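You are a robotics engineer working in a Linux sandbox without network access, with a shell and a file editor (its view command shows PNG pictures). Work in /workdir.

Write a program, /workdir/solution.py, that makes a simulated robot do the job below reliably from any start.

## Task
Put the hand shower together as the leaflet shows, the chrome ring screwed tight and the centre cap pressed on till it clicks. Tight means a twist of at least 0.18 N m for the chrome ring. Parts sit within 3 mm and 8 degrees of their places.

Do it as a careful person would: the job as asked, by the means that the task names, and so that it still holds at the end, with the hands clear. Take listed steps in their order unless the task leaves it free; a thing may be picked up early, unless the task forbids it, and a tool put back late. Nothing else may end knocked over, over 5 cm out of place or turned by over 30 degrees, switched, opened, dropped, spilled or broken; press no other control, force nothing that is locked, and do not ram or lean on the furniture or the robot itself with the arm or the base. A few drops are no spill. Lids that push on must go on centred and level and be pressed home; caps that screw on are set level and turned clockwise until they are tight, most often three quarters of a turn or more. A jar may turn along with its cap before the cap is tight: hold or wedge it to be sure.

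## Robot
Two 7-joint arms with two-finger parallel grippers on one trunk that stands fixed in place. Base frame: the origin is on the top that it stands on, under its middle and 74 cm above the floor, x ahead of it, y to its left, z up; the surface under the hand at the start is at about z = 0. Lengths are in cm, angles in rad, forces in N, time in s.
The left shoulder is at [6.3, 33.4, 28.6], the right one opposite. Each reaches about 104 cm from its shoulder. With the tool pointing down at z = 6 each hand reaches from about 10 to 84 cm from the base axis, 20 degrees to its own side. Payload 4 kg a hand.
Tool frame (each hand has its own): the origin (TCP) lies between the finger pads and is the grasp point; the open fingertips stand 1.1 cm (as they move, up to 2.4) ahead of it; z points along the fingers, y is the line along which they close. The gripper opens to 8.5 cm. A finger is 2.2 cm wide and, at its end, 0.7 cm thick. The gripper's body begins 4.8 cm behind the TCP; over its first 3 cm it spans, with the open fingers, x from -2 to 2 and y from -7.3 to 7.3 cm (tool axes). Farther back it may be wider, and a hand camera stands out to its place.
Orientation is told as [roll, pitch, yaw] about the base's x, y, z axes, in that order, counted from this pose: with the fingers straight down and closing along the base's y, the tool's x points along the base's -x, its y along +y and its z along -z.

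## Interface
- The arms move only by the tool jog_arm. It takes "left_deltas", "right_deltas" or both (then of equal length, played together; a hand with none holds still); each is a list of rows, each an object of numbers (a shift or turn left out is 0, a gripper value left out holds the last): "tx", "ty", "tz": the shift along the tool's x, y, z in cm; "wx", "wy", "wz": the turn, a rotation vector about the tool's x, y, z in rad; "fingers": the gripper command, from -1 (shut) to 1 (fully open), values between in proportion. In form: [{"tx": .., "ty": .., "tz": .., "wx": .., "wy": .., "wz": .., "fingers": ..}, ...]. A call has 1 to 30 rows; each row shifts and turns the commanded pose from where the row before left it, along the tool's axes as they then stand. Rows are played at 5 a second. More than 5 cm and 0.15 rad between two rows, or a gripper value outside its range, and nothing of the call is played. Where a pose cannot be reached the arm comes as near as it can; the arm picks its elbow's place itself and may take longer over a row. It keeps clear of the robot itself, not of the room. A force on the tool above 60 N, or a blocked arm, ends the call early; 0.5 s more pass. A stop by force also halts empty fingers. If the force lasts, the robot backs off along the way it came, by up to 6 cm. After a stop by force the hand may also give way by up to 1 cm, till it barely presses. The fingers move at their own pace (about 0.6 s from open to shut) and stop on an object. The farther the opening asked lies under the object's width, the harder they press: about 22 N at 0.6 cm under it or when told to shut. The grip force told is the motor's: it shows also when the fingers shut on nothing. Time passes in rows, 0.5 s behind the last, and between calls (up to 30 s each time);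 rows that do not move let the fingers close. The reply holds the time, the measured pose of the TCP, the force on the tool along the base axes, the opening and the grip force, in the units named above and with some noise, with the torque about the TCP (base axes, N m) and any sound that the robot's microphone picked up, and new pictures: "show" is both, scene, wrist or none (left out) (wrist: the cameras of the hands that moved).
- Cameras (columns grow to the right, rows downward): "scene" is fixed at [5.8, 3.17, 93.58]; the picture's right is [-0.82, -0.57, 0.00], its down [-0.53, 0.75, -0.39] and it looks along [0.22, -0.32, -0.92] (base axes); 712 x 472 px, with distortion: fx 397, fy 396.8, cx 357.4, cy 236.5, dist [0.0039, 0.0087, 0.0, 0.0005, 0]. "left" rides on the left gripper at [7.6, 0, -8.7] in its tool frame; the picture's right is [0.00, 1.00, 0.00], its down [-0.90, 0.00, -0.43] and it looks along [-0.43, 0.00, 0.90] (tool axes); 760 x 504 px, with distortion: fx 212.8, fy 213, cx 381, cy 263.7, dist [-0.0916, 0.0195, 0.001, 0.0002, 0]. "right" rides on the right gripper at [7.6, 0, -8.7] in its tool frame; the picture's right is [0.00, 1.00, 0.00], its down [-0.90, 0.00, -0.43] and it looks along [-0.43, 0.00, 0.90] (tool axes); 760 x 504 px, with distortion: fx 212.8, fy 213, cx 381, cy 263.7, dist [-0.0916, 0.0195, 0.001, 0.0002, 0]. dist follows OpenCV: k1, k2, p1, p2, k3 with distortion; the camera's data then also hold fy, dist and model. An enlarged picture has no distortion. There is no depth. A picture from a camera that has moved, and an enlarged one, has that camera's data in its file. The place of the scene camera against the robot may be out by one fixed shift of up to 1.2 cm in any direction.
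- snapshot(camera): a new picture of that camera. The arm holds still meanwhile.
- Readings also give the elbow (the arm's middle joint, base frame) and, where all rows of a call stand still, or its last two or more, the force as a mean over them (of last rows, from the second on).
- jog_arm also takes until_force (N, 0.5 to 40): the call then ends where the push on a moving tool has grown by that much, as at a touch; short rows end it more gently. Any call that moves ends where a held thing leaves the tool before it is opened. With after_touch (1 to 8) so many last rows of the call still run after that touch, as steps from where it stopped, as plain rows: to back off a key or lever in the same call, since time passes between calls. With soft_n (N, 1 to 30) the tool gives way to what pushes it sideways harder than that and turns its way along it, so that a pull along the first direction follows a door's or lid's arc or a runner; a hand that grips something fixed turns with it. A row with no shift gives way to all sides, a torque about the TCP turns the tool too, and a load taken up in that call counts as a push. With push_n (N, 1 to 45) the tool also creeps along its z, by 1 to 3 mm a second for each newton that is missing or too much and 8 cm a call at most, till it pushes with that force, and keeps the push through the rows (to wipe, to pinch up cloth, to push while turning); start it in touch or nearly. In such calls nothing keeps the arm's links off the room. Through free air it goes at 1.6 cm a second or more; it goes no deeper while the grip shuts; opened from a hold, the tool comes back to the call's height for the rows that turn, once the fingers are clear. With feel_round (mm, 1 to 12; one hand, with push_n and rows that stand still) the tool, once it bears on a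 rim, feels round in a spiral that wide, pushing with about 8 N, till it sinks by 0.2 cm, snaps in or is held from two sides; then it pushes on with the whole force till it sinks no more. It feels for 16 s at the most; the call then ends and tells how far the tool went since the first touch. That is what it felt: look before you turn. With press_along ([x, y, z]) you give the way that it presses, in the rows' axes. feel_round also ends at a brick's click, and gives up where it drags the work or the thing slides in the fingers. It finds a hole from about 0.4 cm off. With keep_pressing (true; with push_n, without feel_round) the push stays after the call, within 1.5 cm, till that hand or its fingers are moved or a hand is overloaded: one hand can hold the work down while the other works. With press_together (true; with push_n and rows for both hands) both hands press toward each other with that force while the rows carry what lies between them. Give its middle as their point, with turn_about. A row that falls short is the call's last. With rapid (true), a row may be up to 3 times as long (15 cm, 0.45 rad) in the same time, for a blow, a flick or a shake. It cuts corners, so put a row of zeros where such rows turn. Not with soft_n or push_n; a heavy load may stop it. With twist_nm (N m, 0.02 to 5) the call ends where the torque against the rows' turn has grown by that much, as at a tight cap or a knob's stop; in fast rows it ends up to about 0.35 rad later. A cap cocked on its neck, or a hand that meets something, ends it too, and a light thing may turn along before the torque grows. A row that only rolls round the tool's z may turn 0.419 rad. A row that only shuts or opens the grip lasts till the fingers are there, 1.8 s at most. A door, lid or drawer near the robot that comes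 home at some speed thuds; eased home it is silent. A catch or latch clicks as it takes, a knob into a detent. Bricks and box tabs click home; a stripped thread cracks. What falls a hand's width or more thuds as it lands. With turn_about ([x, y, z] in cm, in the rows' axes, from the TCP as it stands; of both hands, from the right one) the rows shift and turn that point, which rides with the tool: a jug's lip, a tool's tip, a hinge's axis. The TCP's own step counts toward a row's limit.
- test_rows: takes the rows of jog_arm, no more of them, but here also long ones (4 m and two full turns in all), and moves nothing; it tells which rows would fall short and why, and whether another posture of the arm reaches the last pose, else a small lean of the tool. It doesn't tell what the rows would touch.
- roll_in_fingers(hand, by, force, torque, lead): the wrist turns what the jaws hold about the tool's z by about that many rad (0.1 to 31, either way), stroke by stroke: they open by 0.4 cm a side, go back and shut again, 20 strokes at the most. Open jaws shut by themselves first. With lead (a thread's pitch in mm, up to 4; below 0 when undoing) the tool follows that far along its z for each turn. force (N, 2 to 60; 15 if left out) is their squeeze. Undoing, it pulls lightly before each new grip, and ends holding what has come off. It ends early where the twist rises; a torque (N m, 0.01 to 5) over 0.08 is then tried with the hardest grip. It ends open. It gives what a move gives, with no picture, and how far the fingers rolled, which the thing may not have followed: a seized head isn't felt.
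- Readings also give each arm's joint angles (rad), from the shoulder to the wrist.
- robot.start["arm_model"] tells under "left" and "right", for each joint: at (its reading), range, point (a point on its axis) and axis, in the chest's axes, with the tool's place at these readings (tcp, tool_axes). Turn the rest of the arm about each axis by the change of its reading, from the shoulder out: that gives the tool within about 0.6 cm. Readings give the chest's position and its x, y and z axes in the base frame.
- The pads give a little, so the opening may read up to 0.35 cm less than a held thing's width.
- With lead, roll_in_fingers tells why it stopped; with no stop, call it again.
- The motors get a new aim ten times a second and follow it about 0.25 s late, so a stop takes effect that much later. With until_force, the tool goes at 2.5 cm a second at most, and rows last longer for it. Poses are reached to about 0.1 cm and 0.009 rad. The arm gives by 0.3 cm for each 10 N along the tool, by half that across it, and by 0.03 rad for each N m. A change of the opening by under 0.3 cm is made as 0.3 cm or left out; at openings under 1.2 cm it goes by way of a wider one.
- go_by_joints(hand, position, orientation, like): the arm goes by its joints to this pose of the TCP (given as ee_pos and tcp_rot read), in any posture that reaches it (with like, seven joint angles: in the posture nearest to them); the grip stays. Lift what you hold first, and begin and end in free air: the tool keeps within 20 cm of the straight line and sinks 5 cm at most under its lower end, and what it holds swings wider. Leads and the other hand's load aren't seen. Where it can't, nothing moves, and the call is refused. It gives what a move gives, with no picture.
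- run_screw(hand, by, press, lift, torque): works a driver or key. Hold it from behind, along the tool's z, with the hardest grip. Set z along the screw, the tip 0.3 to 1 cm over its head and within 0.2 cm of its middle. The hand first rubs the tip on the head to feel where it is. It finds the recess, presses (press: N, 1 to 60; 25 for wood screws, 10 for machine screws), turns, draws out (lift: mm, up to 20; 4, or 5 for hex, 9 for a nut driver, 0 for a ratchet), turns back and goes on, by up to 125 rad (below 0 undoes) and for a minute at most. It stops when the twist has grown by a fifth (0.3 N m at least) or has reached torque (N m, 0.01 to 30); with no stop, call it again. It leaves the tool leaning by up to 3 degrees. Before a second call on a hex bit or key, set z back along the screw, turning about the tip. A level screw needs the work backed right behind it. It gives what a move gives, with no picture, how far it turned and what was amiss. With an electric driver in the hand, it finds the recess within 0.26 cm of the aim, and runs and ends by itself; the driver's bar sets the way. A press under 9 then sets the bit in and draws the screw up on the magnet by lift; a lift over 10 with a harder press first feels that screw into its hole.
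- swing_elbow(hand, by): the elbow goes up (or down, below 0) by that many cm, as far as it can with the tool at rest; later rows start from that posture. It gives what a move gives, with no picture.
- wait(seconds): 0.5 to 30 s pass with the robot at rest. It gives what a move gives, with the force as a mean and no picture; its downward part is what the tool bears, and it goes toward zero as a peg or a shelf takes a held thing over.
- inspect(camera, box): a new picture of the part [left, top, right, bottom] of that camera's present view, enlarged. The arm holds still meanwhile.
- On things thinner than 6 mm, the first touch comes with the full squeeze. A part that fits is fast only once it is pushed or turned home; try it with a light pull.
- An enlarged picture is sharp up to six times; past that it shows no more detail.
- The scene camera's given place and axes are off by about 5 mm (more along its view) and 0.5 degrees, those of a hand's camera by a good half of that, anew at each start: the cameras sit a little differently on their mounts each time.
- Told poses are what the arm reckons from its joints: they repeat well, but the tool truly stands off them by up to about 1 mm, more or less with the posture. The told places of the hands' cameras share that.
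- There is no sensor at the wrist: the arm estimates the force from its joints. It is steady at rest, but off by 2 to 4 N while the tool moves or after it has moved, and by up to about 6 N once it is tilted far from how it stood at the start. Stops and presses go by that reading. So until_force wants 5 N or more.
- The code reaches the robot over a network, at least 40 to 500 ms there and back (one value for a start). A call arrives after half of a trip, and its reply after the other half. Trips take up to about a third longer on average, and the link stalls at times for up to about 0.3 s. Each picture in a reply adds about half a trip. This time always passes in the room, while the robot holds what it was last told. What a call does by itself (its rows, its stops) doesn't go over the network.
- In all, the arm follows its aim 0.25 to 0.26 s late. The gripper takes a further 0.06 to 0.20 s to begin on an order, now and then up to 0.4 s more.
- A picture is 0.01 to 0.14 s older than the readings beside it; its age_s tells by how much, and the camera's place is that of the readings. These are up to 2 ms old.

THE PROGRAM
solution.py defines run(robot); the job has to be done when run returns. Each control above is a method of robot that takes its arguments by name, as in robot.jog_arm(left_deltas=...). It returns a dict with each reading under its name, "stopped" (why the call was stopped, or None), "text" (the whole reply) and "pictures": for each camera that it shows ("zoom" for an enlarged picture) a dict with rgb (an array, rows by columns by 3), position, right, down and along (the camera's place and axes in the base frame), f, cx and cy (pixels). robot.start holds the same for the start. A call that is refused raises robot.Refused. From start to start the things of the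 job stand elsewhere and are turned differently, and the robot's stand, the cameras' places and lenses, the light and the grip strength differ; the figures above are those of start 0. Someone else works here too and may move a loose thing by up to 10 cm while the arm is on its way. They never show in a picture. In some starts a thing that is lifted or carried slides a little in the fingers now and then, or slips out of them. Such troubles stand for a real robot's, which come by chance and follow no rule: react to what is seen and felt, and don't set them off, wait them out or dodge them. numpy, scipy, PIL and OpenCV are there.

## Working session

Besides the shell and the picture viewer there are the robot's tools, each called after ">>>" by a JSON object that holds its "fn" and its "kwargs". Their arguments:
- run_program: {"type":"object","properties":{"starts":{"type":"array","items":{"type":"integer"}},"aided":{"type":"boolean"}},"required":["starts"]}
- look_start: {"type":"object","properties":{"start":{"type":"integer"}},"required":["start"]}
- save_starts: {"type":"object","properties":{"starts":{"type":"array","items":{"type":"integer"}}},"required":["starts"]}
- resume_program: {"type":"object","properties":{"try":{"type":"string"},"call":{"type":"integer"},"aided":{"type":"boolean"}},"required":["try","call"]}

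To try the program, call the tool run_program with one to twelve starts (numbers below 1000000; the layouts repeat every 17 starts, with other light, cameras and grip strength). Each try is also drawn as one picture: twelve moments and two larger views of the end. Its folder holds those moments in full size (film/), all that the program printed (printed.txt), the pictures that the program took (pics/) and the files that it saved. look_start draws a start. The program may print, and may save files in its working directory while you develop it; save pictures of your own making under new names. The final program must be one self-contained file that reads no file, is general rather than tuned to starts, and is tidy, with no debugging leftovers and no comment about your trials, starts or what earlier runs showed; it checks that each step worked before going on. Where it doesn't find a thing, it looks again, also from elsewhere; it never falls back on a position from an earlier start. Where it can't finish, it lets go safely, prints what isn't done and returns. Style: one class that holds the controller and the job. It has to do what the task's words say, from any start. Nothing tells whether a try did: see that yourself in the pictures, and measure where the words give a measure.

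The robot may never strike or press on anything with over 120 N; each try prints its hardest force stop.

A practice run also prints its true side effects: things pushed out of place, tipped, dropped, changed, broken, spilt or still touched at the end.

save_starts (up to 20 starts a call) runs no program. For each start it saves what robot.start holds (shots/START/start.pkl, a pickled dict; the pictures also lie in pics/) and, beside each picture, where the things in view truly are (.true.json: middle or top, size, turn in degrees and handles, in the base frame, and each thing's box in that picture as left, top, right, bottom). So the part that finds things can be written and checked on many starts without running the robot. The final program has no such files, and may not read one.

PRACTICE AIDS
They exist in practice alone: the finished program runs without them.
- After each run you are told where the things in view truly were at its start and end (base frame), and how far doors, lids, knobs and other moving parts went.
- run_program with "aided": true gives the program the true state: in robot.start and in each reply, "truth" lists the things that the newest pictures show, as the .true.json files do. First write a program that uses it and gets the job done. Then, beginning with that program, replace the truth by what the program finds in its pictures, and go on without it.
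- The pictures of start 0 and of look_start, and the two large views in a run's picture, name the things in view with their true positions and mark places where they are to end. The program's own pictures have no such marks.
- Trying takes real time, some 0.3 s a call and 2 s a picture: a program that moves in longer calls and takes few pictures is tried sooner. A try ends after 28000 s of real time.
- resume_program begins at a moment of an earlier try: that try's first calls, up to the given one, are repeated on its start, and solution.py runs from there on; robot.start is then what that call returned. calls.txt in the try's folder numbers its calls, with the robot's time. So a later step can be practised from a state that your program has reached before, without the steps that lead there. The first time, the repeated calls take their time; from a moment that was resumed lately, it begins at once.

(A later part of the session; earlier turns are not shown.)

```bash
cd /workdir && ls && wc -l main.py && sed -n 1,420p main.py
```

```text
__pycache__
an1.py
an2.py
cal5.npy
dbg.py
dev0.py
dev1.py
dev2.py
dev3.py
e1.py
e2.py
ed.py
exp031.py
exp035.py
exp_drop.py
exp_drop2.py
lay.py
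main.py
main_old1.py
main_old2.py
main_v1.py
main_v2.py
main_v3.py
main_v4.py
main_v5.py
main_v6.py
mont.py
pics
rep.py
rep2.py
runs
shots
solution.py
start0
stub.py
t_all.py
t_c2.py
t_cand.py
t_close.py
t_fall.py
t_jam.py
t_junk.py
t_meas.py
t_mis.py
t_pics.py
t_plan.py
t_rect.py
t_room.py
t_seat.py
t_space.py
t_tmp.py
t_wall.py
t_wheel.py
t_wide.py
t_wm.py
t_x.py
v
1458 main.py
"""Puts a hand shower together with two arms.

Lengths are in cm and angles in rad, in the base frame.
A hand's pose is [x, y, z, heading, lean]: heading points from the TCP to the hand's camera as
seen from above, and lean tips the fingers from straight down toward that heading.
A part's place is [x, y, z, turn]: the middle of its top face, and the direction of its marks.
The handle's place is that of its neck, with the turn pointing to the side hole, away from the shaft.
A grip is [x, y, z, heading, lean]: the part's place in the tool's frame, the heading counted from
the part's turn, and the lean at which the part hangs level.
"""
from contextlib import suppress
from types import SimpleNamespace

import cv2
import numpy as np
from scipy.optimize import least_squares
from scipy.spatial.transform import Rotation

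HANDLE, SEAL, STRAINER, DISC, WHEEL = 'handle', 'seal ring', 'inlet strainer', 'diverter disc', 'pulse wheel'
CHAMBER, PLATE, RING, CAP = 'spray chamber', 'nozzle plate', 'chrome ring', 'centre cap'
STEPS = (SEAL, STRAINER, DISC, WHEEL, CHAMBER, PLATE, RING, CAP)
SEARCH_ORDER = (DISC, CHAMBER, PLATE, HANDLE, RING, SEAL, WHEEL, STRAINER, CAP)


def describe(name, radius, height, colour, rims, **details):
    """A part. Its top shows `colour`, and round edges at `rims` (radius, depth under the top), which
    spread by `bulge` when seen at a slant. `marks` are circles of spots (distance, count, size),
    `vanes` distances at which its edges run outward, `tint` the colour that fills its outline, and
    `hollow` the radius of an edge that shows only when it lies upside down. When it lies askew,
    a fit of `sure` tells it from other things.
    The fingers take it `width` apart and reach down to `bite` over its bottom. Going on, its
    bottom meets the head at the height `entry`, and it is let go of at `seat`."""
    part = SimpleNamespace(name=name, radius=radius, height=height, colour=colour, rims=rims, bulge=0.0, marks=(),
                           vanes=(), tint=colour, hollow=None, grooves=(), sure=0.85, width=2 * radius, bite=0.1,
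                           entry=POST_TOP, seat=0.0)
    vars(part).update(details)
    part.period = 2 * np.pi / np.gcd.reduce([count for _, count, _ in part.marks] or [24])
    return part


def on_top(part, height):
    """How the head looks with that part uppermost; its middle may be hidden."""
    return describe(HANDLE, part.radius, height, part.colour, [rim for rim in part.rims if rim[0] > 2])


POST_TOP, HOLE_OFFSET, RACK_TOP, SEAL_TOP, SEAL_DROP, THREAD_SINK = 6.7, 1.35, 1.1, 2.4, 1.1, 0.45
NOZZLES = ((1.15, 10, 0.1), (1.75, 16, 0.1))
HOLE = describe('side hole', 0.55, 0.0, None, [(0.55, 0)])
PARTS = {part.name: part for part in (
    describe(HANDLE, 2.5, 3.0, 'white', [(2.5, 0)], width=2.4, bite=0.4),
    describe(SEAL, 2.88, 0.2, None, [(2.89, 0), (2.54, 0)], bulge=0.12, tint='black', sure=0.72,
             width=0.52, bite=0.0, entry=3.0, seat=2.0),
    describe(STRAINER, 0.5, 1.65, 'red', [(0.363, 0), (0.5, 0.1)], bite=0.85, entry=3.0, seat=2.32),
    describe(DISC, 2.385, 1.0, 'blue', [(2.385, 0), (0.33, 0)], marks=((HOLE_OFFSET, 1, 0.7),), sure=1.0, seat=3.0),
    describe(WHEEL, 1.5, 0.9, None, [(0.62, 0), (0.385, 0)], marks=((1.2, 8, 0.08),), vanes=(0.95, 1.25),
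             tint='orange', sure=0.36, width=2.85, seat=4.0),
    describe(CHAMBER, 2.385, 1.3, 'green', [(2.385, 0), (0.4, 0)], marks=NOZZLES, hollow=1.85, sure=0.72, seat=4.0),
    describe(PLATE, 2.39, 0.45, 'white', [(2.39, 0), (0.4, 0)], marks=NOZZLES, width=4.7, bite=0.03, seat=5.3),
    describe(RING, 2.88, 3.7, None, [(2.15, 0), (2.06, 0.09), (2.86, 0)], tint='grey', hollow=2.5, sure=0.6,
             bite=1.5, entry=5.8, seat=2.85),
    describe(CAP, 0.79, 1.2, 'dark', [(0.68, 0), (0.79, 0.11), (0.79, 1.2)], tint='black', hollow=0.35,
             grooves=(0.32,), sure=0.65, bite=0.4, seat=6.0))}
REVERSIBLE = (SEAL, STRAINER, DISC, WHEEL)
LEAFLET_HALF_WIDTH, LEAFLET_HEIGHT, LEAFLET_DEPTH, LEAFLET_SLOPE = 21.0, 26.5, 19.3, np.radians(60)
SURVEY_SPOTS = ((46, 0), (20, 0), (75, 0), (28, -44), (28, 40), (58, -34), (58, 34))

OTHER = {'left': 'right', 'right': 'left'}
SIDE = {'left': 1, 'right': -1}
UPPER_ARM, FOREARM, WRIST_TO_TCP, OPEN = 42.1, 31.4, 30.9, 8.5
WRIST, ELBOW = -8, -4  # their indices among the balls that cover an arm
POSE_SCALE = np.array([1, 1, 1, 4, 20])  # makes the difference of two poses a length
CLEAR_VIEW = (162, 0, 598, 289)  # the part of a hand camera's picture that the fingers leave free
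HOVER, CARRY, FINGER_PLAY, TIGHT_NM, ATTEMPTS = 7.0, 2.5, 1.6, 0.45, 10


def unit(angle):
    return np.stack([np.cos(angle), np.sin(angle), np.zeros(np.shape(angle))], -1)


def wrap(angle, period=2 * np.pi):
    return (angle + period / 2) % period - period / 2


def bearing(vector):
    return np.arctan2(vector[..., 1], vector[..., 0])


def length(vector):
    return np.linalg.norm(vector, axis=-1)


def normalised(vector):
    return vector / length(vector)[..., None]


def grid(*axes):
    return np.stack(np.meshgrid(*axes, indexing='ij'), -1).reshape(-1, len(axes)).astype(float)


def raised(poses, by):
    return poses + np.array([0, 0, by, 0, 0])


def tool_axes(poses):
    """The tool's x, y and z as columns."""
    ahead, up = unit(poses[..., 3]), np.array([0, 0, 1.0])
    cos, sin = np.cos(poses[..., 4:5]), np.sin(poses[..., 4:5])
    return np.stack([ahead * cos + up * sin, np.cross(ahead, up), ahead * sin - up * cos], -1)


def holding(places, grips):
    """The poses of a hand that has a part at these places in these grips."""
    poses = grips + places[..., 3:] * np.array([0, 0, 0, 1, 0])
    poses[..., :3] = places[..., :3] - (tool_axes(poses) @ grips[..., :3, None])[..., 0]
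    return poses


def fingertip(opening):
    """How far the fingertips stand ahead of the TCP."""
    return np.sqrt(5.715 ** 2 - (opening / 2 - 0.49) ** 2) - 3.23


def extent(part, slope):
    """How far a part reaches from its centre in a direction that has this share along its axis."""
    slope = np.minimum(abs(slope), 1)
    return part.radius * np.sqrt(1 - slope ** 2) + part.height / 2 * slope


def risk(clearance):
    return 10 * np.exp(-1.5 * np.maximum(clearance, -2)) + 200 * np.maximum(-2 - clearance, 0)


class ShowerAssembly:
    def __init__(self, robot):
        self.robot = robot
        self.state = dict(robot.start)
        self.random = np.random.default_rng(0)
        self.shoulder, self.aim, self.commanded, self.mount = {}, {}, {}, {}
        self.camera_error = {}
        self.held = dict.fromkeys(SIDE)
        self.stuck = {hand: [] for hand in SIDE}
        self.trail = np.array(SURVEY_SPOTS[0])
        self.place = {}
        self.top = PARTS[HANDLE]
        self.done = []
        self.leaflet = self.wall = None
        self.rack = []
        for hand, side in SIDE.items():
            joints = robot.start['arm_model'][hand]['point']
            self.shoulder[hand] = np.array([*joints[0][:2], joints[1][2]]) + robot.start['chest position']
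            position, axes = self.commanded[hand] = self.measured(hand)
            heading = bearing(position - self.shoulder[hand]) - side * self.state[hand + '_joint angles'][6]
            self.aim[hand] = np.array([*position, heading + wrap(bearing(axes[:, 0]) - heading), 0])
            camera = self.view(robot.start['pictures'][hand])
            self.mount[hand] = (camera.position - position) @ axes, axes.T @ camera.axes

    # ------------------------------------------------------------------ moving

    def measured(self, hand):
        axes = Rotation.from_euler('xyz', self.state[hand + '_tcp_rot']).as_matrix() * [-1, 1, -1]
        return np.array(self.state[hand + '_ee_pos'], float), axes

    def jog(self, hand, rows, **options):
        reply = self.robot.jog_arm(**{hand + '_deltas': rows}, **options)
        self.state.update(reply)
        return reply

    def set_fingers(self, hand, opening):
        self.jog(hand, [{'fingers': float(np.clip(2 * opening / OPEN - 1, -1, 1))}])
        return self.state[hand + '_width']

    def resync(self, hand, turned=False):
        """Takes up the measured pose after a call that left the planned one."""
        position, axes = self.measured(hand)
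        self.commanded[hand] = position, axes if turned else self.commanded[hand][1]
        heading = self.aim[hand][3] + turned * wrap(bearing(axes[:, 0]) - self.aim[hand][3])
        self.aim[hand] = np.array([*position, heading, self.aim[hand][4]])

    @staticmethod
    def between(corners, step=4.0, turn=0.13):
        """Poses along straight lines through the corners, with a pause at each corner."""
        poses = []
        for a, b in zip(corners, corners[1:]):
            count = int(np.ceil(max(length((b - a)[:3]) / step, length((b - a)[3:]) / turn)))
            if count:
                poses += [*np.linspace(a, b, count + 1)[1:], b]
        return np.array(poses or corners[-1:])

    def around(self, hand, corners, *steps):
        """The same along curves round the shoulder."""
        corners, centre = np.array(corners), self.shoulder[hand][:2]
        far, azimuth = length(corners[:, :2] - centre), bearing(corners[:, :2] - centre)
        poses = self.between(np.column_stack([far, far.max() * azimuth, corners[:, 2:]]), *steps)
        poses[:, :2] = centre + poses[:, :1] * unit(poses[:, 1] / far.max())[:, :2]
        return poses

    def rows_to(self, hand, pose):
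        """The rows that take the commanded pose on to this one."""
        position, axes = self.commanded[hand]
        self.aim[hand], self.commanded[hand] = pose, (pose[:3], tool_axes(pose))
        turn = Rotation.from_matrix(axes.T @ tool_axes(pose)).as_rotvec()
        count = int(length(turn) / 0.145) + 1
        rows = [dict(zip(('wx', 'wy', 'wz'), map(float, turn / count))) for _ in range(count)]
        rows[0].update(zip(('tx', 'ty', 'tz'), map(float, (pose[:3] - position) @ axes)))
        return rows

    def follow(self, hand, poses, **options):
        """Plays the poses as rows. Returns why the robot stopped early, if it did."""
        for first in range(0, len(poses), 24):
            rows = [row for pose in poses[first:first + 24] for row in self.rows_to(hand, pose)]
            stopped = self.jog(hand, rows, **options)['stopped']
            if stopped:
                self.resync(hand, turned='until_force' not in options)
            self.check_load(hand)
            if stopped:
                return stopped
        return None

    def glide(self, hand, poses):
        """Goes through free air. A hand that gets stuck goes back a little, and later plans shun that spot."""
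        way = np.vstack([self.aim[hand], poses])
        stopped = self.follow(hand, poses)
        position, axes = self.measured(hand)
        miss = length(position - poses[-1, :3])
        twist = Rotation.from_matrix(axes.T @ tool_axes(poses[-1])).magnitude()
        if not stopped and (miss > 0.2 or twist > 0.014):
            self.resync(hand, turned=twist > 0.014)
        if stopped or miss > 1.0 or twist > 0.1:
            self.stuck[hand].append(self.aim[hand])
            reached = length((way - self.aim[hand]) * POSE_SCALE).argmin()
            self.follow(hand, self.between([self.aim[hand], way[max(reached - 3, 0)]]))
            self.resync(hand, turned=True)
            raise RuntimeError(f'the {hand} hand did not get where it was sent ({stopped or "it fell short"})')

    def move(self, hand, *corners):
        self.glide(hand, self.between([self.aim[hand], *corners]))

    def settle(self, hand, pose, within=0.045):
        """Goes to the pose and takes out what the arm's slack leaves over."""
        for _ in range(5):
            self.move(hand, pose)
            miss = pose[:3] - self.measured(hand)[0]
            if length(miss[:2]) < within and abs(miss[2]) < 1.5 * within:
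                return
            self.commanded[hand] = pose[:3] - 0.8 * miss, self.commanded[hand][1]

    def lower(self, hand, to, step=0.15):
        """Goes straight down to that height or to a touch. Returns the height reached."""
        goal = raised(self.aim[hand], to - self.aim[hand][2])
        self.follow(hand, self.between([self.aim[hand], goal], step), until_force=6)
        return self.measured(hand)[0][2]

    def press(self, hand, rows, **options):
        """Plays rows that push on something, then takes the push off."""
        reply = self.jog(hand, rows, **options)
        self.resync(hand, turned=any('wz' in row for row in rows))
        self.check_load(hand)
        return reply

    def back_off(self, hand):
        """Rises from a push, whatever the arm has given under it."""
        self.follow(hand, self.between([self.aim[hand], raised(self.aim[hand], 3)]))
        self.resync(hand)
        self.lift(hand, HOVER - 3)

    def lift(self, hand, by):
        self.move(hand, raised(self.aim[hand], by))

    # ---------------------------------------------------------------- planning

    def unwound(self, hand, poses):
        """The same poses with headings inside the wrist's range."""
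        poses = np.array(poses, float)
        middle = bearing(poses[..., :3] - self.shoulder[hand])
        poses[..., 3] = middle + wrap(poses[..., 3] - middle)
        return poses

    def body(self, hand, poses, opening=None):
        """Balls (centres, radii) that cover the hand, its load and the arm with its elbow up,
        and how far the joints are from their ends, as a length."""
        opening = self.state[hand + '_width'] if opening is None else opening
        half, tip = opening / 2, fingertip(opening)
        finger = [(0.55, half + 0.35, tip - 0.5, 0.55), (-0.55, half + 0.35, tip - 0.5, 0.55),
                  (0, half + 0.6, tip - 2, 1.2), (0, half + 1.3, tip - 4, 1.6), (0, half / 2 + 3.1, -5, 2.1),
                  (0, 4.6, -7.5, 2.2)]
        balls = [(x, side * y, z, r) for x, y, z, r in finger for side in (1, -1)]
        balls += self.held[hand].balls if self.held[hand] else []
        balls += [(0, 0, -8.5, 3.9), (8, 0, -10, 3), (0, 0, -13, 4.6), (5, 0, -19, 4.5), (0, 0, -19, 4.8),
                  (0, 0, -25, 5), (0, 0, -WRIST_TO_TCP, 5.5)]
        balls, axes = np.array(balls), tool_axes(poses)
        centres = poses[:, None, :3] + balls[:, :3] @ axes.transpose(0, 2, 1)

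        shoulder, wrist, along = self.shoulder[hand], centres[:, -1], axes[..., 2]
        span = length(wrist - shoulder)
        out = (wrist - shoulder) / span[:, None]
        across = unit(bearing(out) + np.pi / 2)
        bend = np.arccos(np.clip((UPPER_ARM ** 2 + span ** 2 - FOREARM ** 2) / (2 * UPPER_ARM * span), -1, 1))[:, None]
        elbow = shoulder + UPPER_ARM * (out * np.cos(bend) + np.cross(out, across) * np.sin(bend))
        forearm = (wrist - elbow) / length(wrist - elbow)[:, None]
        hinge = np.cross(forearm, along)
        roll = poses[:, 3] - bearing(out)
        roll += wrap(np.arctan2((axes[..., 0] * hinge).sum(1), -(axes[..., 1] * hinge).sum(1)) - roll)
        slack = np.min([2 * (72.9 - span), span - 24.8, 12 * (2.9 - abs(roll)), 15 * (length(hinge) - 0.2),
                        15 * ((hinge * across).sum(1) + 0.5 * length(hinge)),
                        15 * (2.0 - np.arccos(np.clip((forearm * along).sum(1), -1, 1))),
                        np.maximum(((elbow - shoulder) * unit(bearing(out))).sum(1) - 4, 1.8)], 0)

        links = [wrist + (elbow - wrist) * part for part in (0.25, 0.5, 0.75, 1)]
        links += [elbow + (shoulder - elbow) * part for part in (0.2, 0.4, 0.6)]
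        radii = np.append(balls[:, 3], (5, 5, 5.5, 7, 6, 5.5, 5.5))
        return np.concatenate([centres, np.stack(links, 1)], 1), radii, slack

    def outline(self, name, place=None):
        """Upright cylinders (x, y, radius, top) that cover a part."""
        x, y, z, turn = self.place[name] if place is None else place
        if name != HANDLE:
            return [(x, y, PARTS[name].radius + 0.2, z + 0.2)]
        shaft = [(x - far * np.cos(turn), y - far * np.sin(turn), 1.8, 3.3) for far in np.arange(4, 19, 2)]
        return [(x, y, 3.1, self.top.height + 0.3), (x, y, 0.8, POST_TOP + 0.6), *shaft]

    def obstacles(self, skip=(), mover=None):
        fixed = [(0, 0, 4.8, 10), (-4, 0, 3, 30), (-9, 0, 4, 100)]
        fixed += [(*self.shoulder[hand][:2], 8.5 if hand != mover else 5, self.shoulder[hand][2] + 4) for hand in SIDE]
        fixed += [] if {SEAL, PLATE} & set(skip) else [(x, y, 4.2, RACK_TOP - 0.3) for x, y in self.rack]
        return np.array(fixed + [c for name in self.place if name not in skip for c in self.outline(name)])

    def room_distance(self, points):
        """How far points are from the leaflet and from the wall."""
        foot, away = self.leaflet
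        behind = (points - foot) @ unit(away)
        beside = abs((points - foot) @ unit(away + np.pi / 2)) - LEAFLET_HALF_WIDTH
        over = np.max([points[..., 2] * np.cos(LEAFLET_SLOPE) - behind * np.sin(LEAFLET_SLOPE),
                       points[..., 2] - LEAFLET_HEIGHT, behind - LEAFLET_DEPTH], 0)
        leaflet = np.where((beside > 0) & (over > 0), np.hypot(beside, over), np.maximum(beside, over))
        return np.minimum(leaflet, self.wall[0] - points @ unit(self.wall[1]))

    def clearance(self, hand, poses, opening=None, skip=(), other=None):
        """The least room that the arm has at each pose. `other` is a body of the other arm."""
        centres, radii, slack = self.body(hand, poses, opening)
        cylinders = self.obstacles(skip, hand)
        beside = length(centres[..., None, :2] - cylinders[:, :2]) - cylinders[:, 2]
        over = centres[..., None, 2] - cylinders[:, 3]
        things = np.hypot(np.maximum(beside, 0), np.maximum(over, 0)) + np.minimum(np.maximum(beside, over), 0)
        gaps = np.minimum(things.min(2), self.room_distance(centres) - 1.0)
        gaps = np.minimum(gaps, centres[..., 2] + np.where(radii > 2.95, 0.5, 6))
        sideways = np.sin(poses[:, 4]) * np.sin(poses[:, 3] - bearing(poses[:, :3] - self.shoulder[hand]))
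        gaps[:, ELBOW] -= 18 * abs(sideways)  # a hand that leans sideways swings the elbow out
        least = np.min([slack, (gaps - radii).min(1),
                        *(length((poses - spot) * POSE_SCALE) - 3 for spot in self.stuck[hand])], 0)
        return least if other is None else np.minimum(least, self.apart((centres, radii), other).min(1))

    @staticmethod
    def apart(one, other):
        """The room between two arms, for each pose of the one and each pose of the other."""
        gaps = [(length(one[0][:, :, None] - centres) - one[1][:, None] - other[1]).min((1, 2)) for centres in other[0]]
        return np.array(gaps).T - 1.0

    def route(self, hand, goal, other=None):
        """The corners of a safe way to the goal, and whether it is free. A load is kept low.
        The best of a few plain ways is taken; if that is tight, it is bent at random till it is not."""
        start, shoulder = self.aim[hand], self.shoulder[hand]
        middle = unit((bearing(start[:3] - shoulder) + bearing(goal[:3] - shoulder)) / 2)
        ways = [[goal]]
        for height in {start[2], goal[2], start[2] + 3, 13, 20, 33}:
            up, over = raised(start, height - start[2]), raised(goal, height - goal[2])
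            if height >= min(start[2], goal[2]):
                vias = [np.array([*(shoulder + far * middle)[:2], *(up + over)[2:] / 2]) for far in (33, 45, 58)]
                ways += [[up, over, goal], [up, 0.3 * up + 0.7 * over, goal]] + [[up, via, over, goal] for via in vias]

        def judged(way):
            poses = self.around(hand, [start, *way], 2.5, 0.2)
            room = self.clearance(hand, poses, other=other)
            cost = risk(room - 1) + 0.3 + 0.15 * bool(self.held[hand]) * poses[:, 2]
            margin = room.min() - min(room[0] - 1, room[-1] - 1, 0)
            return SimpleNamespace(way=way, poses=poses, cost=cost.sum(), margin=margin)

        best = min(map(judged, ways), key=lambda choice: choice.cost)
        for _ in range(300):
            if best.margin > 0.5:
                break
            way = best.way if len(best.way) == 6 else best.poses[np.linspace(0, len(best.poses) - 1, 7).astype(int)[1:]]
            change, first = np.zeros((6, 5)), self.random.integers(4)
            change[first:first + 2] = self.random.normal(size=(2, 5)) * [3, 3, 3, 0.5, 0]
            best = min(best, judged(way + change), key=lambda choice: choice.cost)
        return best.way, best.margin > -0.5

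    def travel(self, hand, goal, then=()):
        """Takes the hand to the goal. The other arm, unless it holds something down, steps out of that way and
        off the poses `then`."""
        other = OTHER[hand]
        if not self.held[other] or self.held[other].name not in self.place:
            self.mind_elbow(other, self.aim[other][None])
            poses = self.around(hand, [self.aim[hand], *self.route(hand, goal)[0], *then], 7, 0.6)
            needed = self.body(hand, poses)
            if self.apart(needed, self.body(other, self.aim[other][None])).min() < 2:
                for pose in self.parking(other, needed):
                    if self.cross(other, pose):
                        break
        if not self.cross(hand, goal):
            raise RuntimeError(f'no free way for the {hand} hand')

    def cross(self, hand, goal):
        """Goes to the goal if there is a free way past the other arm, and tells whether there is."""
        way, free = self.route(hand, goal, self.body(OTHER[hand], self.aim[OTHER[hand]][None]))
        poses = self.around(hand, [self.aim[hand], *way], 3.0 if self.held[hand] else 4.0)
        while free:
            count = self.mind_elbow(hand, poses)
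            if not len(poses):
                break
            self.glide(hand, poses[:count])
            poses = poses[count:]
        return free

    def mind_elbow(self, hand, poses):
        """The elbow drifts aside as the hand turns. Raises it again if it has drifted far or toward the wall,
        and returns how many of the poses can be played before it needs another look."""
        planned = self.body(hand, np.vstack([self.aim[hand], poses[:12]]))[0][:, ELBOW]
        room, elbow = self.room_distance(planned), np.array(self.state[hand + '_elbow'], float)
        drift = room[0] - self.room_distance(elbow)
        if length(elbow - planned[0]) > 6 or drift > 1 and room[:6].min() - drift < 18:
```

```bash
cd /workdir && sed -n 420,800p main.py
```

```text
        if length(elbow - planned[0]) > 6 or drift > 1 and room[:6].min() - drift < 18:
            self.straighten(hand)
            drift = room[0] - self.room_distance(np.array(self.state[hand + '_elbow'], float))
        safe = room[1:] - drift - np.arange(len(room) - 1) > 11
        return max(np.append(safe, False).argmin(), 2)

    def straighten(self, hand):
        """Brings the arm back to the posture that the plans count on: elbow up, no twist in either link."""
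        pose, shoulder = self.aim[hand], self.shoulder[hand]
        bearable = np.pi if pose[2] > 15 else 0.05 * pose[2]  # more twist would swing the hand near the table
        if abs(self.state[hand + '_joint angles'][2]) > min(bearable, 0.6):
            self.state.update(self.robot.swing_elbow(hand=hand, by=30))
        if 0.08 < abs(self.state[hand + '_joint angles'][2]) < bearable and abs(pose[4]) < 0.65:
            wrist, elbow = self.body(hand, pose[None])[0][0, [WRIST, ELBOW]]
            azimuth = bearing(wrist - shoulder)
            tilts = [np.arctan2(link @ unit(azimuth), link[2]) for link in (elbow - shoulder, wrist - elbow)]
            like = [-SIDE[hand] * azimuth, tilts[0], 0, tilts[1] - tilts[0], 0, np.pi - tilts[1],
                    SIDE[hand] * (azimuth - pose[3])]
            with suppress(self.robot.Refused):
                self.state.update(self.robot.go_by_joints(hand=hand, position=self.state[hand + '_ee_pos'],
                                                          orientation=self.state[hand + '_tcp_rot'],
                                                          like=[float(angle) for angle in like]))
                self.resync(hand, turned=True)

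    def parking(self, hand, keep_off):
        """Poses in which an idle arm is out of the way, one for each direction from its shoulder, best first."""
        outward = np.arange(-0.6, 1.7, 0.25)
        turn, far, height, heading = grid(outward, (30, 38, 47), (14, 22, 32), (-1.5, 0, 1.5)).T
        spots = self.shoulder[hand] + far[:, None] * unit(SIDE[hand] * turn)
        poses = np.column_stack([spots[:, :2], height, SIDE[hand] * turn + heading, 0 * turn])
        cost = risk((self.clearance(hand, poses, other=keep_off) - 2) / 2) + 2 * abs(turn - 0.4)
        cost += 0.05 * far + (0.5 if self.held[hand] else -0.05) * height
        cost += 0.2 * abs(poses[:, 3] - self.aim[hand][3]) + self.random.random(len(poses))
        order = np.argsort(cost)
        return poses[order[np.sort(np.unique(turn[order], return_index=True)[1])]]

    # ------------------------------------------------------------------ seeing

    @staticmethod
    def view(picture):
        return SimpleNamespace(rgb=picture['rgb'], position=np.array(picture['position'], float),
                               axes=np.column_stack([picture['right'], picture['down'], picture['along']]),
                               focal=np.array([picture['f'], picture.get('fy', picture['f'])]),
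                               middle=np.array([picture['cx'], picture['cy']]), dist=picture.get('dist', [0] * 5))

    @staticmethod
    def corrected(view, error):
        return SimpleNamespace(**{**vars(view), 'position': view.position + view.axes @ error[:3],
                                  'axes': view.axes @ Rotation.from_rotvec(error[3:6]).as_matrix()})

    @staticmethod
    def project(view, points):
        """Pixels of points; far outside the picture for those the camera faces away from."""
        rays = (points - view.position) @ view.axes
        flat = rays[..., :2] / np.maximum(rays[..., 2:], 1e-3)
        square = (flat ** 2).sum(-1, keepdims=True)
        bent = flat * (1 + view.dist[0] * square + view.dist[1] * square ** 2)
        return np.where(square < 9, view.middle + view.focal * bent, -1e4)

    @staticmethod
    def unproject(view, pixels, height):
        """The points at that height behind pixels of an enlarged picture."""
        rays = np.append((pixels - view.middle) / view.focal, np.ones_like(pixels[..., :1]), -1) @ view.axes.T
        return view.position + rays * ((height - view.position[2]) / rays[..., 2])[..., None]

    def sample(self, view, image, points, border=cv2.BORDER_REPLICATE):
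        pixels = self.project(view, points).astype(np.float32)
        return cv2.remap(image, pixels[..., 0], pixels[..., 1], cv2.INTER_LINEAR, borderMode=border)

    def from_above(self, view, image, middle, half, cell, border=cv2.BORDER_REPLICATE):
        """The level plane through `middle` as a map with rows along x, and the points of that map."""
        steps = np.arange(-round(half / cell), round(half / cell) + 1) * cell
        points = (grid(steps, steps, [0]) + middle[:3]).reshape(len(steps), len(steps), 3)
        blur = 0.4 * cell * view.focal[0] / length(middle[:3] - view.position)
        return self.sample(view, cv2.GaussianBlur(image, None, max(blur, 0.7)), points, border), points

    @staticmethod
    def tones(view):
        return np.log(view.rgb.astype(np.float32) + 12)

    @staticmethod
    def colours(view):
        """Masks of the colours that tell the parts, the leaflet and the table apart."""
        rgb = cv2.GaussianBlur(view.rgb.astype(np.float32), None, 1.0) + 4
        light, red, yellow = np.log(rgb.mean(-1)), np.log(rgb[..., 0] / rgb[..., 1]), np.log(rgb[..., 1] / rgb[..., 2])
        dark = (red + yellow < 0.28) & (light < 4.9) | (light < 3.2)
        return {'wood': (red > 0.1) & (yellow > 0.05) & (red + yellow > 0.28) & (light > 3.2),
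                'white': (abs(red) + abs(yellow) < 0.24) & (light > 4.75),
                'dark': dark,
                'black': dark & (light < np.median(light) - 0.35),
                'grey': abs(red) + abs(yellow) < 0.28,
                'blue': (red < -0.08) & (yellow < -0.08),
                'green': (red < -0.1) & (yellow > 0.08),
                'red': (red - yellow > 0.35) & (light > 3.2),
                'orange': rgb @ [2, -1, -1] > 1.4 * np.median(rgb @ [2, -1, -1]) + 18}

    def shoot(self, hand, box):
        """An enlarged picture, with the tool's position and axes at that moment."""
        view = self.view(self.robot.inspect(camera=hand, box=[int(side) for side in box])['pictures']['zoom'])
        axes = view.axes @ self.mount[hand][1].T
        view.tool = view.position - axes @ self.mount[hand][0], axes
        return self.corrected(view, self.camera_error.get(hand, np.zeros(6)))

    def close_up(self, hand, point, radius):
        """An enlarged picture of all that lies within the radius of a point."""
        position, axes = self.measured(hand)
        camera = self.view(self.robot.start['pictures'][hand])
        camera.position, camera.axes = position + axes @ self.mount[hand][0], axes @ self.mount[hand][1]
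        pixels = self.project(camera, point[:3] + radius * unit(np.arange(12) * np.pi / 6))
        size = np.array(camera.rgb.shape[1::-1])
        half = np.minimum(np.maximum(np.ptp(pixels, axis=0) / 2 + 4, size / 12), size / 2)
        middle = np.clip((pixels.max(0) + pixels.min(0)) / 2, half, size - half)
        return self.shoot(hand, [*middle - half, *middle + half])

    @staticmethod
    def rim_points(view, part, middle):
        """Points on a part's round edges from the middle of its top, and the way across each edge."""
        points, normals, sight = [], [], view.position - middle[:3]
        for radius, depth in part.rims:
            across = unit(np.linspace(0, 2 * np.pi, int(40 + 25 * radius), endpoint=False))
            if depth > 0.5:
                across = across[across @ unit(bearing(sight)) > 0.3]
            spread = part.bulge * abs(across @ sight - radius) / sight[2] * (1 if radius >= part.radius else -1)
            points.append((radius + spread[:, None]) * across - [0, 0, depth])
            normals.append(across)
        return np.concatenate(points), np.concatenate(normals)

    def edge_field(self, view, image, middle, half, cell):
        """A map of the level plane: the doubled direction of its edges as numbers of a size up to 1, and its points."""
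        flat, points = self.from_above(view, image, middle, half, cell)
        slope_x, slope_y = np.gradient(cv2.GaussianBlur(flat, None, 1.0), axis=(0, 1))
        field = ((slope_x + 1j * slope_y) ** 2).sum(2)
        return field / (abs(field) + (0.016 + 0.2 * cell) ** 2), points

    def likeness(self, view, image, part, middle, search, cell):
        """For the points around `middle`: how much the edges there run like the part's rims (up to 1)."""
        offsets, normals = self.rim_points(view, part, middle)
        offsets = self.unproject(view, self.project(view, middle + offsets), middle[2]) - middle
        ways = np.exp(2j * bearing(normals))
        if cell > 0.1:  # from afar the wheel's vanes show better than its hub
            offsets = np.concatenate([offsets, *(distance * normals for distance in part.vanes)])
            ways = np.concatenate([ways, *(-ways for _ in part.vanes)])
        margin = int(abs(offsets).max() / cell) + 2
        field, points = self.edge_field(view, image, middle, search + margin * cell, cell)
        stencil = np.zeros((2 * margin + 1,) * 2, np.complex64)
        np.add.at(stencil, tuple(np.rint(offsets[:, :2] / cell).astype(int).T + margin), ways)
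        score = sum(cv2.matchTemplate(np.float32(half(field)), np.float32(half(stencil)), cv2.TM_CCORR)
                    for half in (np.real, np.imag))
        return score / len(offsets), points[margin:-margin, margin:-margin]

    def match(self, view, image, part, guess, search):
        """Where within `search` of the guess the part fits best, and how well."""
        cell = max(0.02, (search + part.radius) / 130, 0.7 * length(guess - view.position) / view.focal[0])
        score, points = self.likeness(view, image, part, guess, search, min(cell, 0.1))
        return points[np.unravel_index(score.argmax(), score.shape)], score.max()

    def refine(self, view, image, part, middle):
        """Fits the part's rims to the edges next to them."""
        image = cv2.GaussianBlur(image, None, 1.0)
        pixel = length(middle - view.position) / view.focal[0]
        offsets, normals = self.rim_points(view, part, middle)
        for window in (0.06 + 1.5 * pixel, 0.03 + 1.5 * pixel):
            steps = np.linspace(-window, window, 41)
            lines = (middle + offsets)[:, None] + normals[:, None] * steps[:, None]
            slope = length(np.gradient(cv2.GaussianBlur(self.sample(view, image, lines), (9, 1), 0), axis=1))
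            peak, strength = slope.argmax(1), slope.max(1) * pixel / (steps[1] - steps[0])
            weight = np.minimum(strength / 0.04, 1) * (peak > 2) * (peak < 38)
            edges = self.project(view, lines[np.arange(len(lines)), peak])

            flat = self.unproject(view, edges, middle[2] + offsets[:, 2])[:, :2]
            fit = least_squares(lambda centre: weight * (length(flat - centre) - length(offsets[:, :2])),
                                middle[:2], loss='soft_l1', f_scale=pixel / 2)
            middle = np.append(fit.x, middle[2])
        return middle

    def marks_turn(self, view, image, part, middle):
        """Which way the part's spots point, or None if they do not show."""
        turns = np.radians(np.arange(360.0))
        contrast, scale = np.zeros(360), view.focal[0] / length(middle - view.position)
        for distance, count, size in part.marks:
            soft = cv2.GaussianBlur(image, None, max(0.5 * size * scale, 0.5))
            circle = self.sample(view, soft, middle + distance * unit(turns[None]))[0]
            odd = (circle - np.median(circle, 0)) @ ([1, 0, -0.1] if part.name == WHEEL else [-1 / 3] * 3)
            for spot in range(count):
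                contrast += np.roll(odd, -round(360 * spot / count)) / count / len(part.marks)
        return turns[contrast.argmax()] if contrast.max() > 0.08 else None

    def measure(self, view, part, guess, search, least=0.45, strict=False):
        """The place of a part near the guess and at its height. None if it fits worse than `least`, or
        if `strict` and its colour or its marks do not show or its hollow does."""
        image = self.tones(view)
        middle, score = self.match(view, image, part, guess[:3], search)
        if score < least:
            return None
        middle = self.refine(view, image, part, middle)
        turn = self.marks_turn(view, image, part, middle) if part.marks else guess[3]
        if strict and (turn is None or self.shows_colour(view, part, middle) < 0.15):
            return None
        if strict and part.hollow:
            underside = describe(part.name, part.radius, part.height, None, [(part.hollow, 0)])
            if self.match(view, image, underside, middle, 0.15)[1] > 0.6:
                return None
        if turn is not None and part.name == DISC:
            hole = self.measure(view, HOLE, np.append(middle + HOLE_OFFSET * unit(turn), 0), 0.5)
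            turn = turn if hole is None else bearing(hole[:3] - middle)
        return np.append(middle, guess[3] if turn is None else guess[3] + wrap(turn - guess[3], part.period))

    def on_or_off_rack(self, view, part, guess, search):
        """The guess at the height that fits the picture best."""
        if part.name not in (SEAL, PLATE):
            return guess
        tries = [self.unproject(view, self.project(view, guess[:3]), part.height + z) for z in (RACK_TOP, 0)]
        on, off = (self.match(view, self.tones(view), part, point, search)[1] for point in tries)
        return np.append(tries[int(off > on + 0.03)], guess[3])

    def shows_colour(self, view, part, place):
        """The share of a part's top that has its colour."""
        points = place[:3] + part.radius * np.linspace(0.3, 0.9, 8)[:, None, None] * unit(np.arange(48) * np.pi / 24)
        return self.sample(view, np.float32(self.colours(view)[part.colour]), points).mean() if part.colour else 1

    def lies_flat(self, views, part, guess, search):
        """The place of a part if all the views show it top up, level, and at the height of the guess."""
        seen = [self.measure(view, part, guess, search, 0.38 if part.vanes else 0.5, True) for view in views]
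        if any(place is None for place in seen) or np.ptp(seen, axis=0)[:2].max() > 0.25:
            return None
        return np.append(np.mean(seen, 0)[:3], seen[-1][3])

    def silhouette(self, view, part, poses):
        """For each pose of a part (centre, axis): pixels on its edges, and the way out of the part at each, as long
        as the piece of edge that the view would show. Last, for each: 1 if the edge runs across that way,
        -1 if it runs along it."""
        circle, front = np.arange(24) * np.pi / 12, np.linspace(-1.3, 1.3, 11)
        outline, sided = max(part.vanes or [part.radius]), part.name in (RING, CAP)
        edges = [grid([radius], circle, [0.5 - depth / part.height], [0], [1], [sided])
                 for radius, depth in part.rims if depth < 0.5]
        edges += [grid([outline, part.hollow] if sided else [], circle, [0.5], [0], [1], [-1]),
                  grid(part.vanes, circle, [0.5], [0], [-1], [0]),
                  grid([outline], front, [-0.5], [0], [not part.vanes], [0]),
                  grid([part.width / 2 if part.vanes else outline], [-1.57, 1.57], front[::2] / 4, [1], [1], [0])]
        edges += [grid([outline], front, [end * (0.5 - depth / part.height)], [0], [1], [end])
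                  for depth in part.grooves for end in (1, -1)]
        radius, angle, level, upright, run, end = np.vstack(edges).T[..., None]
        centre, sight = poses[:, None, :3], view.position - poses[:, None, :3]
        facing = np.sign((sight * poses[:, None, 3:]).sum(-1, keepdims=True))
        axis = poses[:, None, 3:] * facing
        aside = normalised(np.cross(axis, sight))
        out = np.cos(angle) * np.cross(aside, axis) + np.sin(angle) * aside
        points = centre + radius * out + level * part.height * axis
        along = np.where(upright, 0.55 * part.height * axis, radius * np.cross(axis, out)) * (end * facing >= 0)
        pixels = self.project(view, points)
        across = (self.project(view, points + 0.02 * along) - pixels) @ [1j, -1]
        outer = radius[:, 0] > (part.hollow or min(part.rims)[0])
        outward = (pixels - self.project(view, centre)) @ [1, 1j] * np.where(outer, 1, -1)
        return pixels, across * np.sign((across * outward.conj()).real), run[:, 0]

    def oddness(self, part, poses):
        """How unlikely a fallen part is to rest in these poses (centre, axis): inside the table, the leaflet or a
        known part, or hovering or leaning with nothing near to hold it."""
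        known, things = np.array([self.outline(name)[0] for name in self.place]), self.obstacles()
        level, gap = abs(poses[:, 5]), poses[:, 2] - extent(part, poses[:, 5])
        taken = ((length(poses[:, None, :2] - known[:, :2]) < 0.5) & (poses[:, 2:3] < known[:, 3] - 0.2)).any(1)
        impossible = taken & (level > 0.95) | (gap < -0.5) | (self.room_distance(poses[:, :3]) < max(part.radius, 2.5))
        alone = (length(poses[:, None, :2] - things[:, :2]) - things[:, 2]).min(1) > part.radius + 1
        return impossible + 0.3 * (alone & ((gap > 0.5) | (level > 0.22) & (level < 0.96)))

    def pose_in_space(self, views, part, guess, eye):
        """How well a part that lies anyhow, on the line from the eye to the guess, fits the views, its centre
        and its axis. Random poses are bred against less and less blurred maps of the edges and of its tint."""
        cell, maps = 0.035, []
        for view in views:
            shrink = min(length(guess - view.position) / view.focal[0] / cell, 1)
            image = np.dstack([self.tones(view), self.colours(view)[part.tint]])
            image = cv2.resize(image, None, None, shrink, shrink, cv2.INTER_AREA)
            down, right = np.gradient(cv2.GaussianBlur(image, None, 1.0), axis=(0, 1))
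            field = ((right + 1j * down) ** 2)[..., :3].sum(2)
            field = np.dstack([field.real, field.imag]) / (abs(field)[..., None] + 0.0005)
            field -= cv2.GaussianBlur(field, None, 1.2 / cell)  # takes out the grain of the wood
            maps.append((shrink, np.float32(np.dstack([field, right[..., 3], down[..., 3]]))))
        poses = self.random.normal(size=(14000, 6)) * [0.5 + 0.3 * part.radius, 0.5 + 0.3 * part.radius, 0, 1, 1, 1]
        heights = extent(part, normalised(poses[:, 3:])[:, 2:]) + 7 * self.random.random((len(poses), 1)) ** 3
        poses[:, :3] += guess + (heights - guess[2]) * (eye - guess) / (eye - guess)[2]
        for blur in np.geomspace(0.26 * np.sqrt(part.radius), 0.03, 13) / cell:
            poses[:, 3:] = normalised(poses[:, 3:])
            score = -self.oddness(part, poses)
            for view, (shrink, image) in zip(views, maps):
                pixels, across, run = self.silhouette(view, part, poses)
                found = cv2.remap(cv2.GaussianBlur(image, None, blur), np.float32((pixels + 0.5) * shrink - 0.5),
                                  None, cv2.INTER_LINEAR)
                way = np.exp(-1j * np.angle(across))
                edge = (found[..., :2] @ [1, 1j] * way ** 2).real * np.hypot(1, blur / 2)
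                tint = -(found[..., 2:] @ [1, 1j] * way).real * np.hypot(1, blur) * 2.5
                score += np.average(np.minimum(run * edge, 1) + tint, 1, abs(across) + 1e-9) / len(views)
            ranked = poses[np.argsort(-score)]
            ways = np.rint(1.4 * ranked[:, 3:]) @ [9, 3, 1]  # the best of every way of lying stay in the race
            best = np.vstack([ranked[:50], *(ranked[ways == way][:5] for way in np.unique(ways))])
            change = self.random.standard_t(2, (10 * len(best), 6)) * 0.6 * blur * cell / np.repeat([1, part.radius], 3)
            poses = np.vstack([best, best * [1, 1, 1, -1, -1, -1], np.tile(best, (10, 1)) + change])
        return score.max(), best[0, :3], best[0, 3:]

    def top_end(self, views, part, centre, axis):
        """The axis, pointed out of the part's top. Of parts with nozzles, the views that face an end tell which it is."""
        if part.name in REVERSIBLE:
            return axis * np.copysign(1, axis[2])
        if not part.marks:
            return axis
        facing = np.array([normalised(view.position - centre) @ axis for view in views])
        facing, axis = (each * np.sign(facing[abs(facing).argmax()]) for each in (facing, axis))
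        frame = Rotation.align_vectors([axis], [[0, 0, 1]])[0].as_matrix()
        turned = [SimpleNamespace(**{**vars(view), 'position': (view.position - centre) @ frame, 'axes': frame.T @ view.axes})
                  for view, share in zip(views, facing) if share > 0.8 * facing.max()]
        tops = [self.measure(view, part, np.array([0, 0, part.height / 2, 0]), 0.4, 0.55, True) for view in turned]
        return -axis if any(top is None for top in tops) else axis

    def hidden(self, view, point):
        """Whether the leaflet, the wall or the robot itself is in the way of the view."""
        sight = np.linspace(point, view.position, 30)[:, None]
        trunk = self.obstacles(self.place)[:5]
        arms = np.vstack([self.body(hand, self.aim[hand][None])[0][0, WRIST + 1:] for hand in SIDE])
        return (self.room_distance(sight).min() < 0.5 or length(sight - arms).min() < 6
                or np.any((length(sight[..., :2] - trunk[:, :2]) < trunk[:, 2] + 1) & (sight[..., 2] < trunk[:, 3])))

    def candidates(self, view, part, least, fallen=False):
        """A few spots that look like a part in shape and colour, best first.
        A part that has fallen may lie on other things."""
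        cell, height = 0.125, part.height + RACK_TOP * (part.name in (SEAL, PLATE))
        middle = self.unproject(view, np.array(view.rgb.shape[1::-1]) / 2, height)
        search = 0.9 * length(middle - view.position)
        score, points = self.likeness(view, self.tones(view), part, middle, search, cell)
        if fallen or part.colour:
            mask = np.float32(self.colours(view)[part.tint if fallen else part.colour])
            size = int(1.6 * part.radius / cell) | 1
            share = cv2.blur(self.sample(view, mask, points, cv2.BORDER_CONSTANT), (size, size))
            score += 0.7 * share / (share + 0.06) - 0.5 if fallen else 0.4 * np.minimum(2 * share, 1) - 0.4
        score[np.min([length(points - shoulder * [1, 1, 0]) for shoulder in self.shoulder.values()], 0) > 95] = 0
        for name, place in self.place.items():
            if not (fallen and name == HANDLE):
                spot = self.unproject(view, self.project(view, place[:3]), height)
                score[length(points - spot) < (1.5 if fallen else PARTS[name].radius)] = 0
        found = []
        for _ in range(25):
            point = points[np.unravel_index(score.argmax(), score.shape)]
            if score.max() < least or len(found) == 3 + fallen:
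                break
            score[length(points - point) < 2 + fallen * part.radius / 2] = 0
            if not self.hidden(view, point):
                found.append(np.append(point, 0))
        return found

    def shaft_turn(self, view, head):
        """The handle's turn, from its shaft: a band of lengthwise edges with wood on both sides. None if there is none."""
        cell, reach, turns = 0.125, 20, np.radians(np.arange(0, 360, 0.5))
        field, points = self.edge_field(view, self.tones(view), np.array([*head[:2], 1.25]), reach, cell)
        wood = self.sample(view, np.float32(self.colours(view)['wood']), points)

        def band(image, *aside):
            offsets = grid(-np.arange(5, 17.5, 0.5), np.linspace(*aside, 9)) @ [1, 1j] * np.exp(1j * turns)[:, None]
            return image[tuple(np.rint((half(offsets) + reach) / cell).astype(int) for half in (np.real, np.imag))].mean(1)

        edges = -(band(field, -1.3, 1.3) * np.exp(-2j * turns)).real
        score = edges * (1 - band(wood, -1.3, 1.3)) * np.sqrt(0.2 + band(wood, -3.2, -1.3) * band(wood, 1.3, 3.2))
        return turns[score.argmax()] if score.max() > 0.15 else None

    def scan(self, hand, names, least):
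        """Looks for parts in what the hand's camera sees from where it is."""
        view = self.shoot(hand, CLEAR_VIEW)
        for name in names:
            part = self.top if name == HANDLE else PARTS[name]
            for guess in self.candidates(view, part, least - 0.42):
                close = self.close_up(hand, guess, part.radius + 2)
                place = self.measure(close, part, self.on_or_off_rack(close, part, guess, 1.5), 1.5, least, True)
                if place is not None:
                    self.place[name] = place
                    break
        if HANDLE in names and HANDLE in self.place:
            self.note_handle(self.place.pop(HANDLE))

    def note_handle(self, head):
        """Takes the spot for the handle's place if a shaft leads away from it."""
        turn = self.shaft_turn(self.shoot(self.overlook(head), CLEAR_VIEW), head)
        if turn is not None:
            self.place[HANDLE] = np.array([*head[:2], PARTS[HANDLE].height, turn])
```

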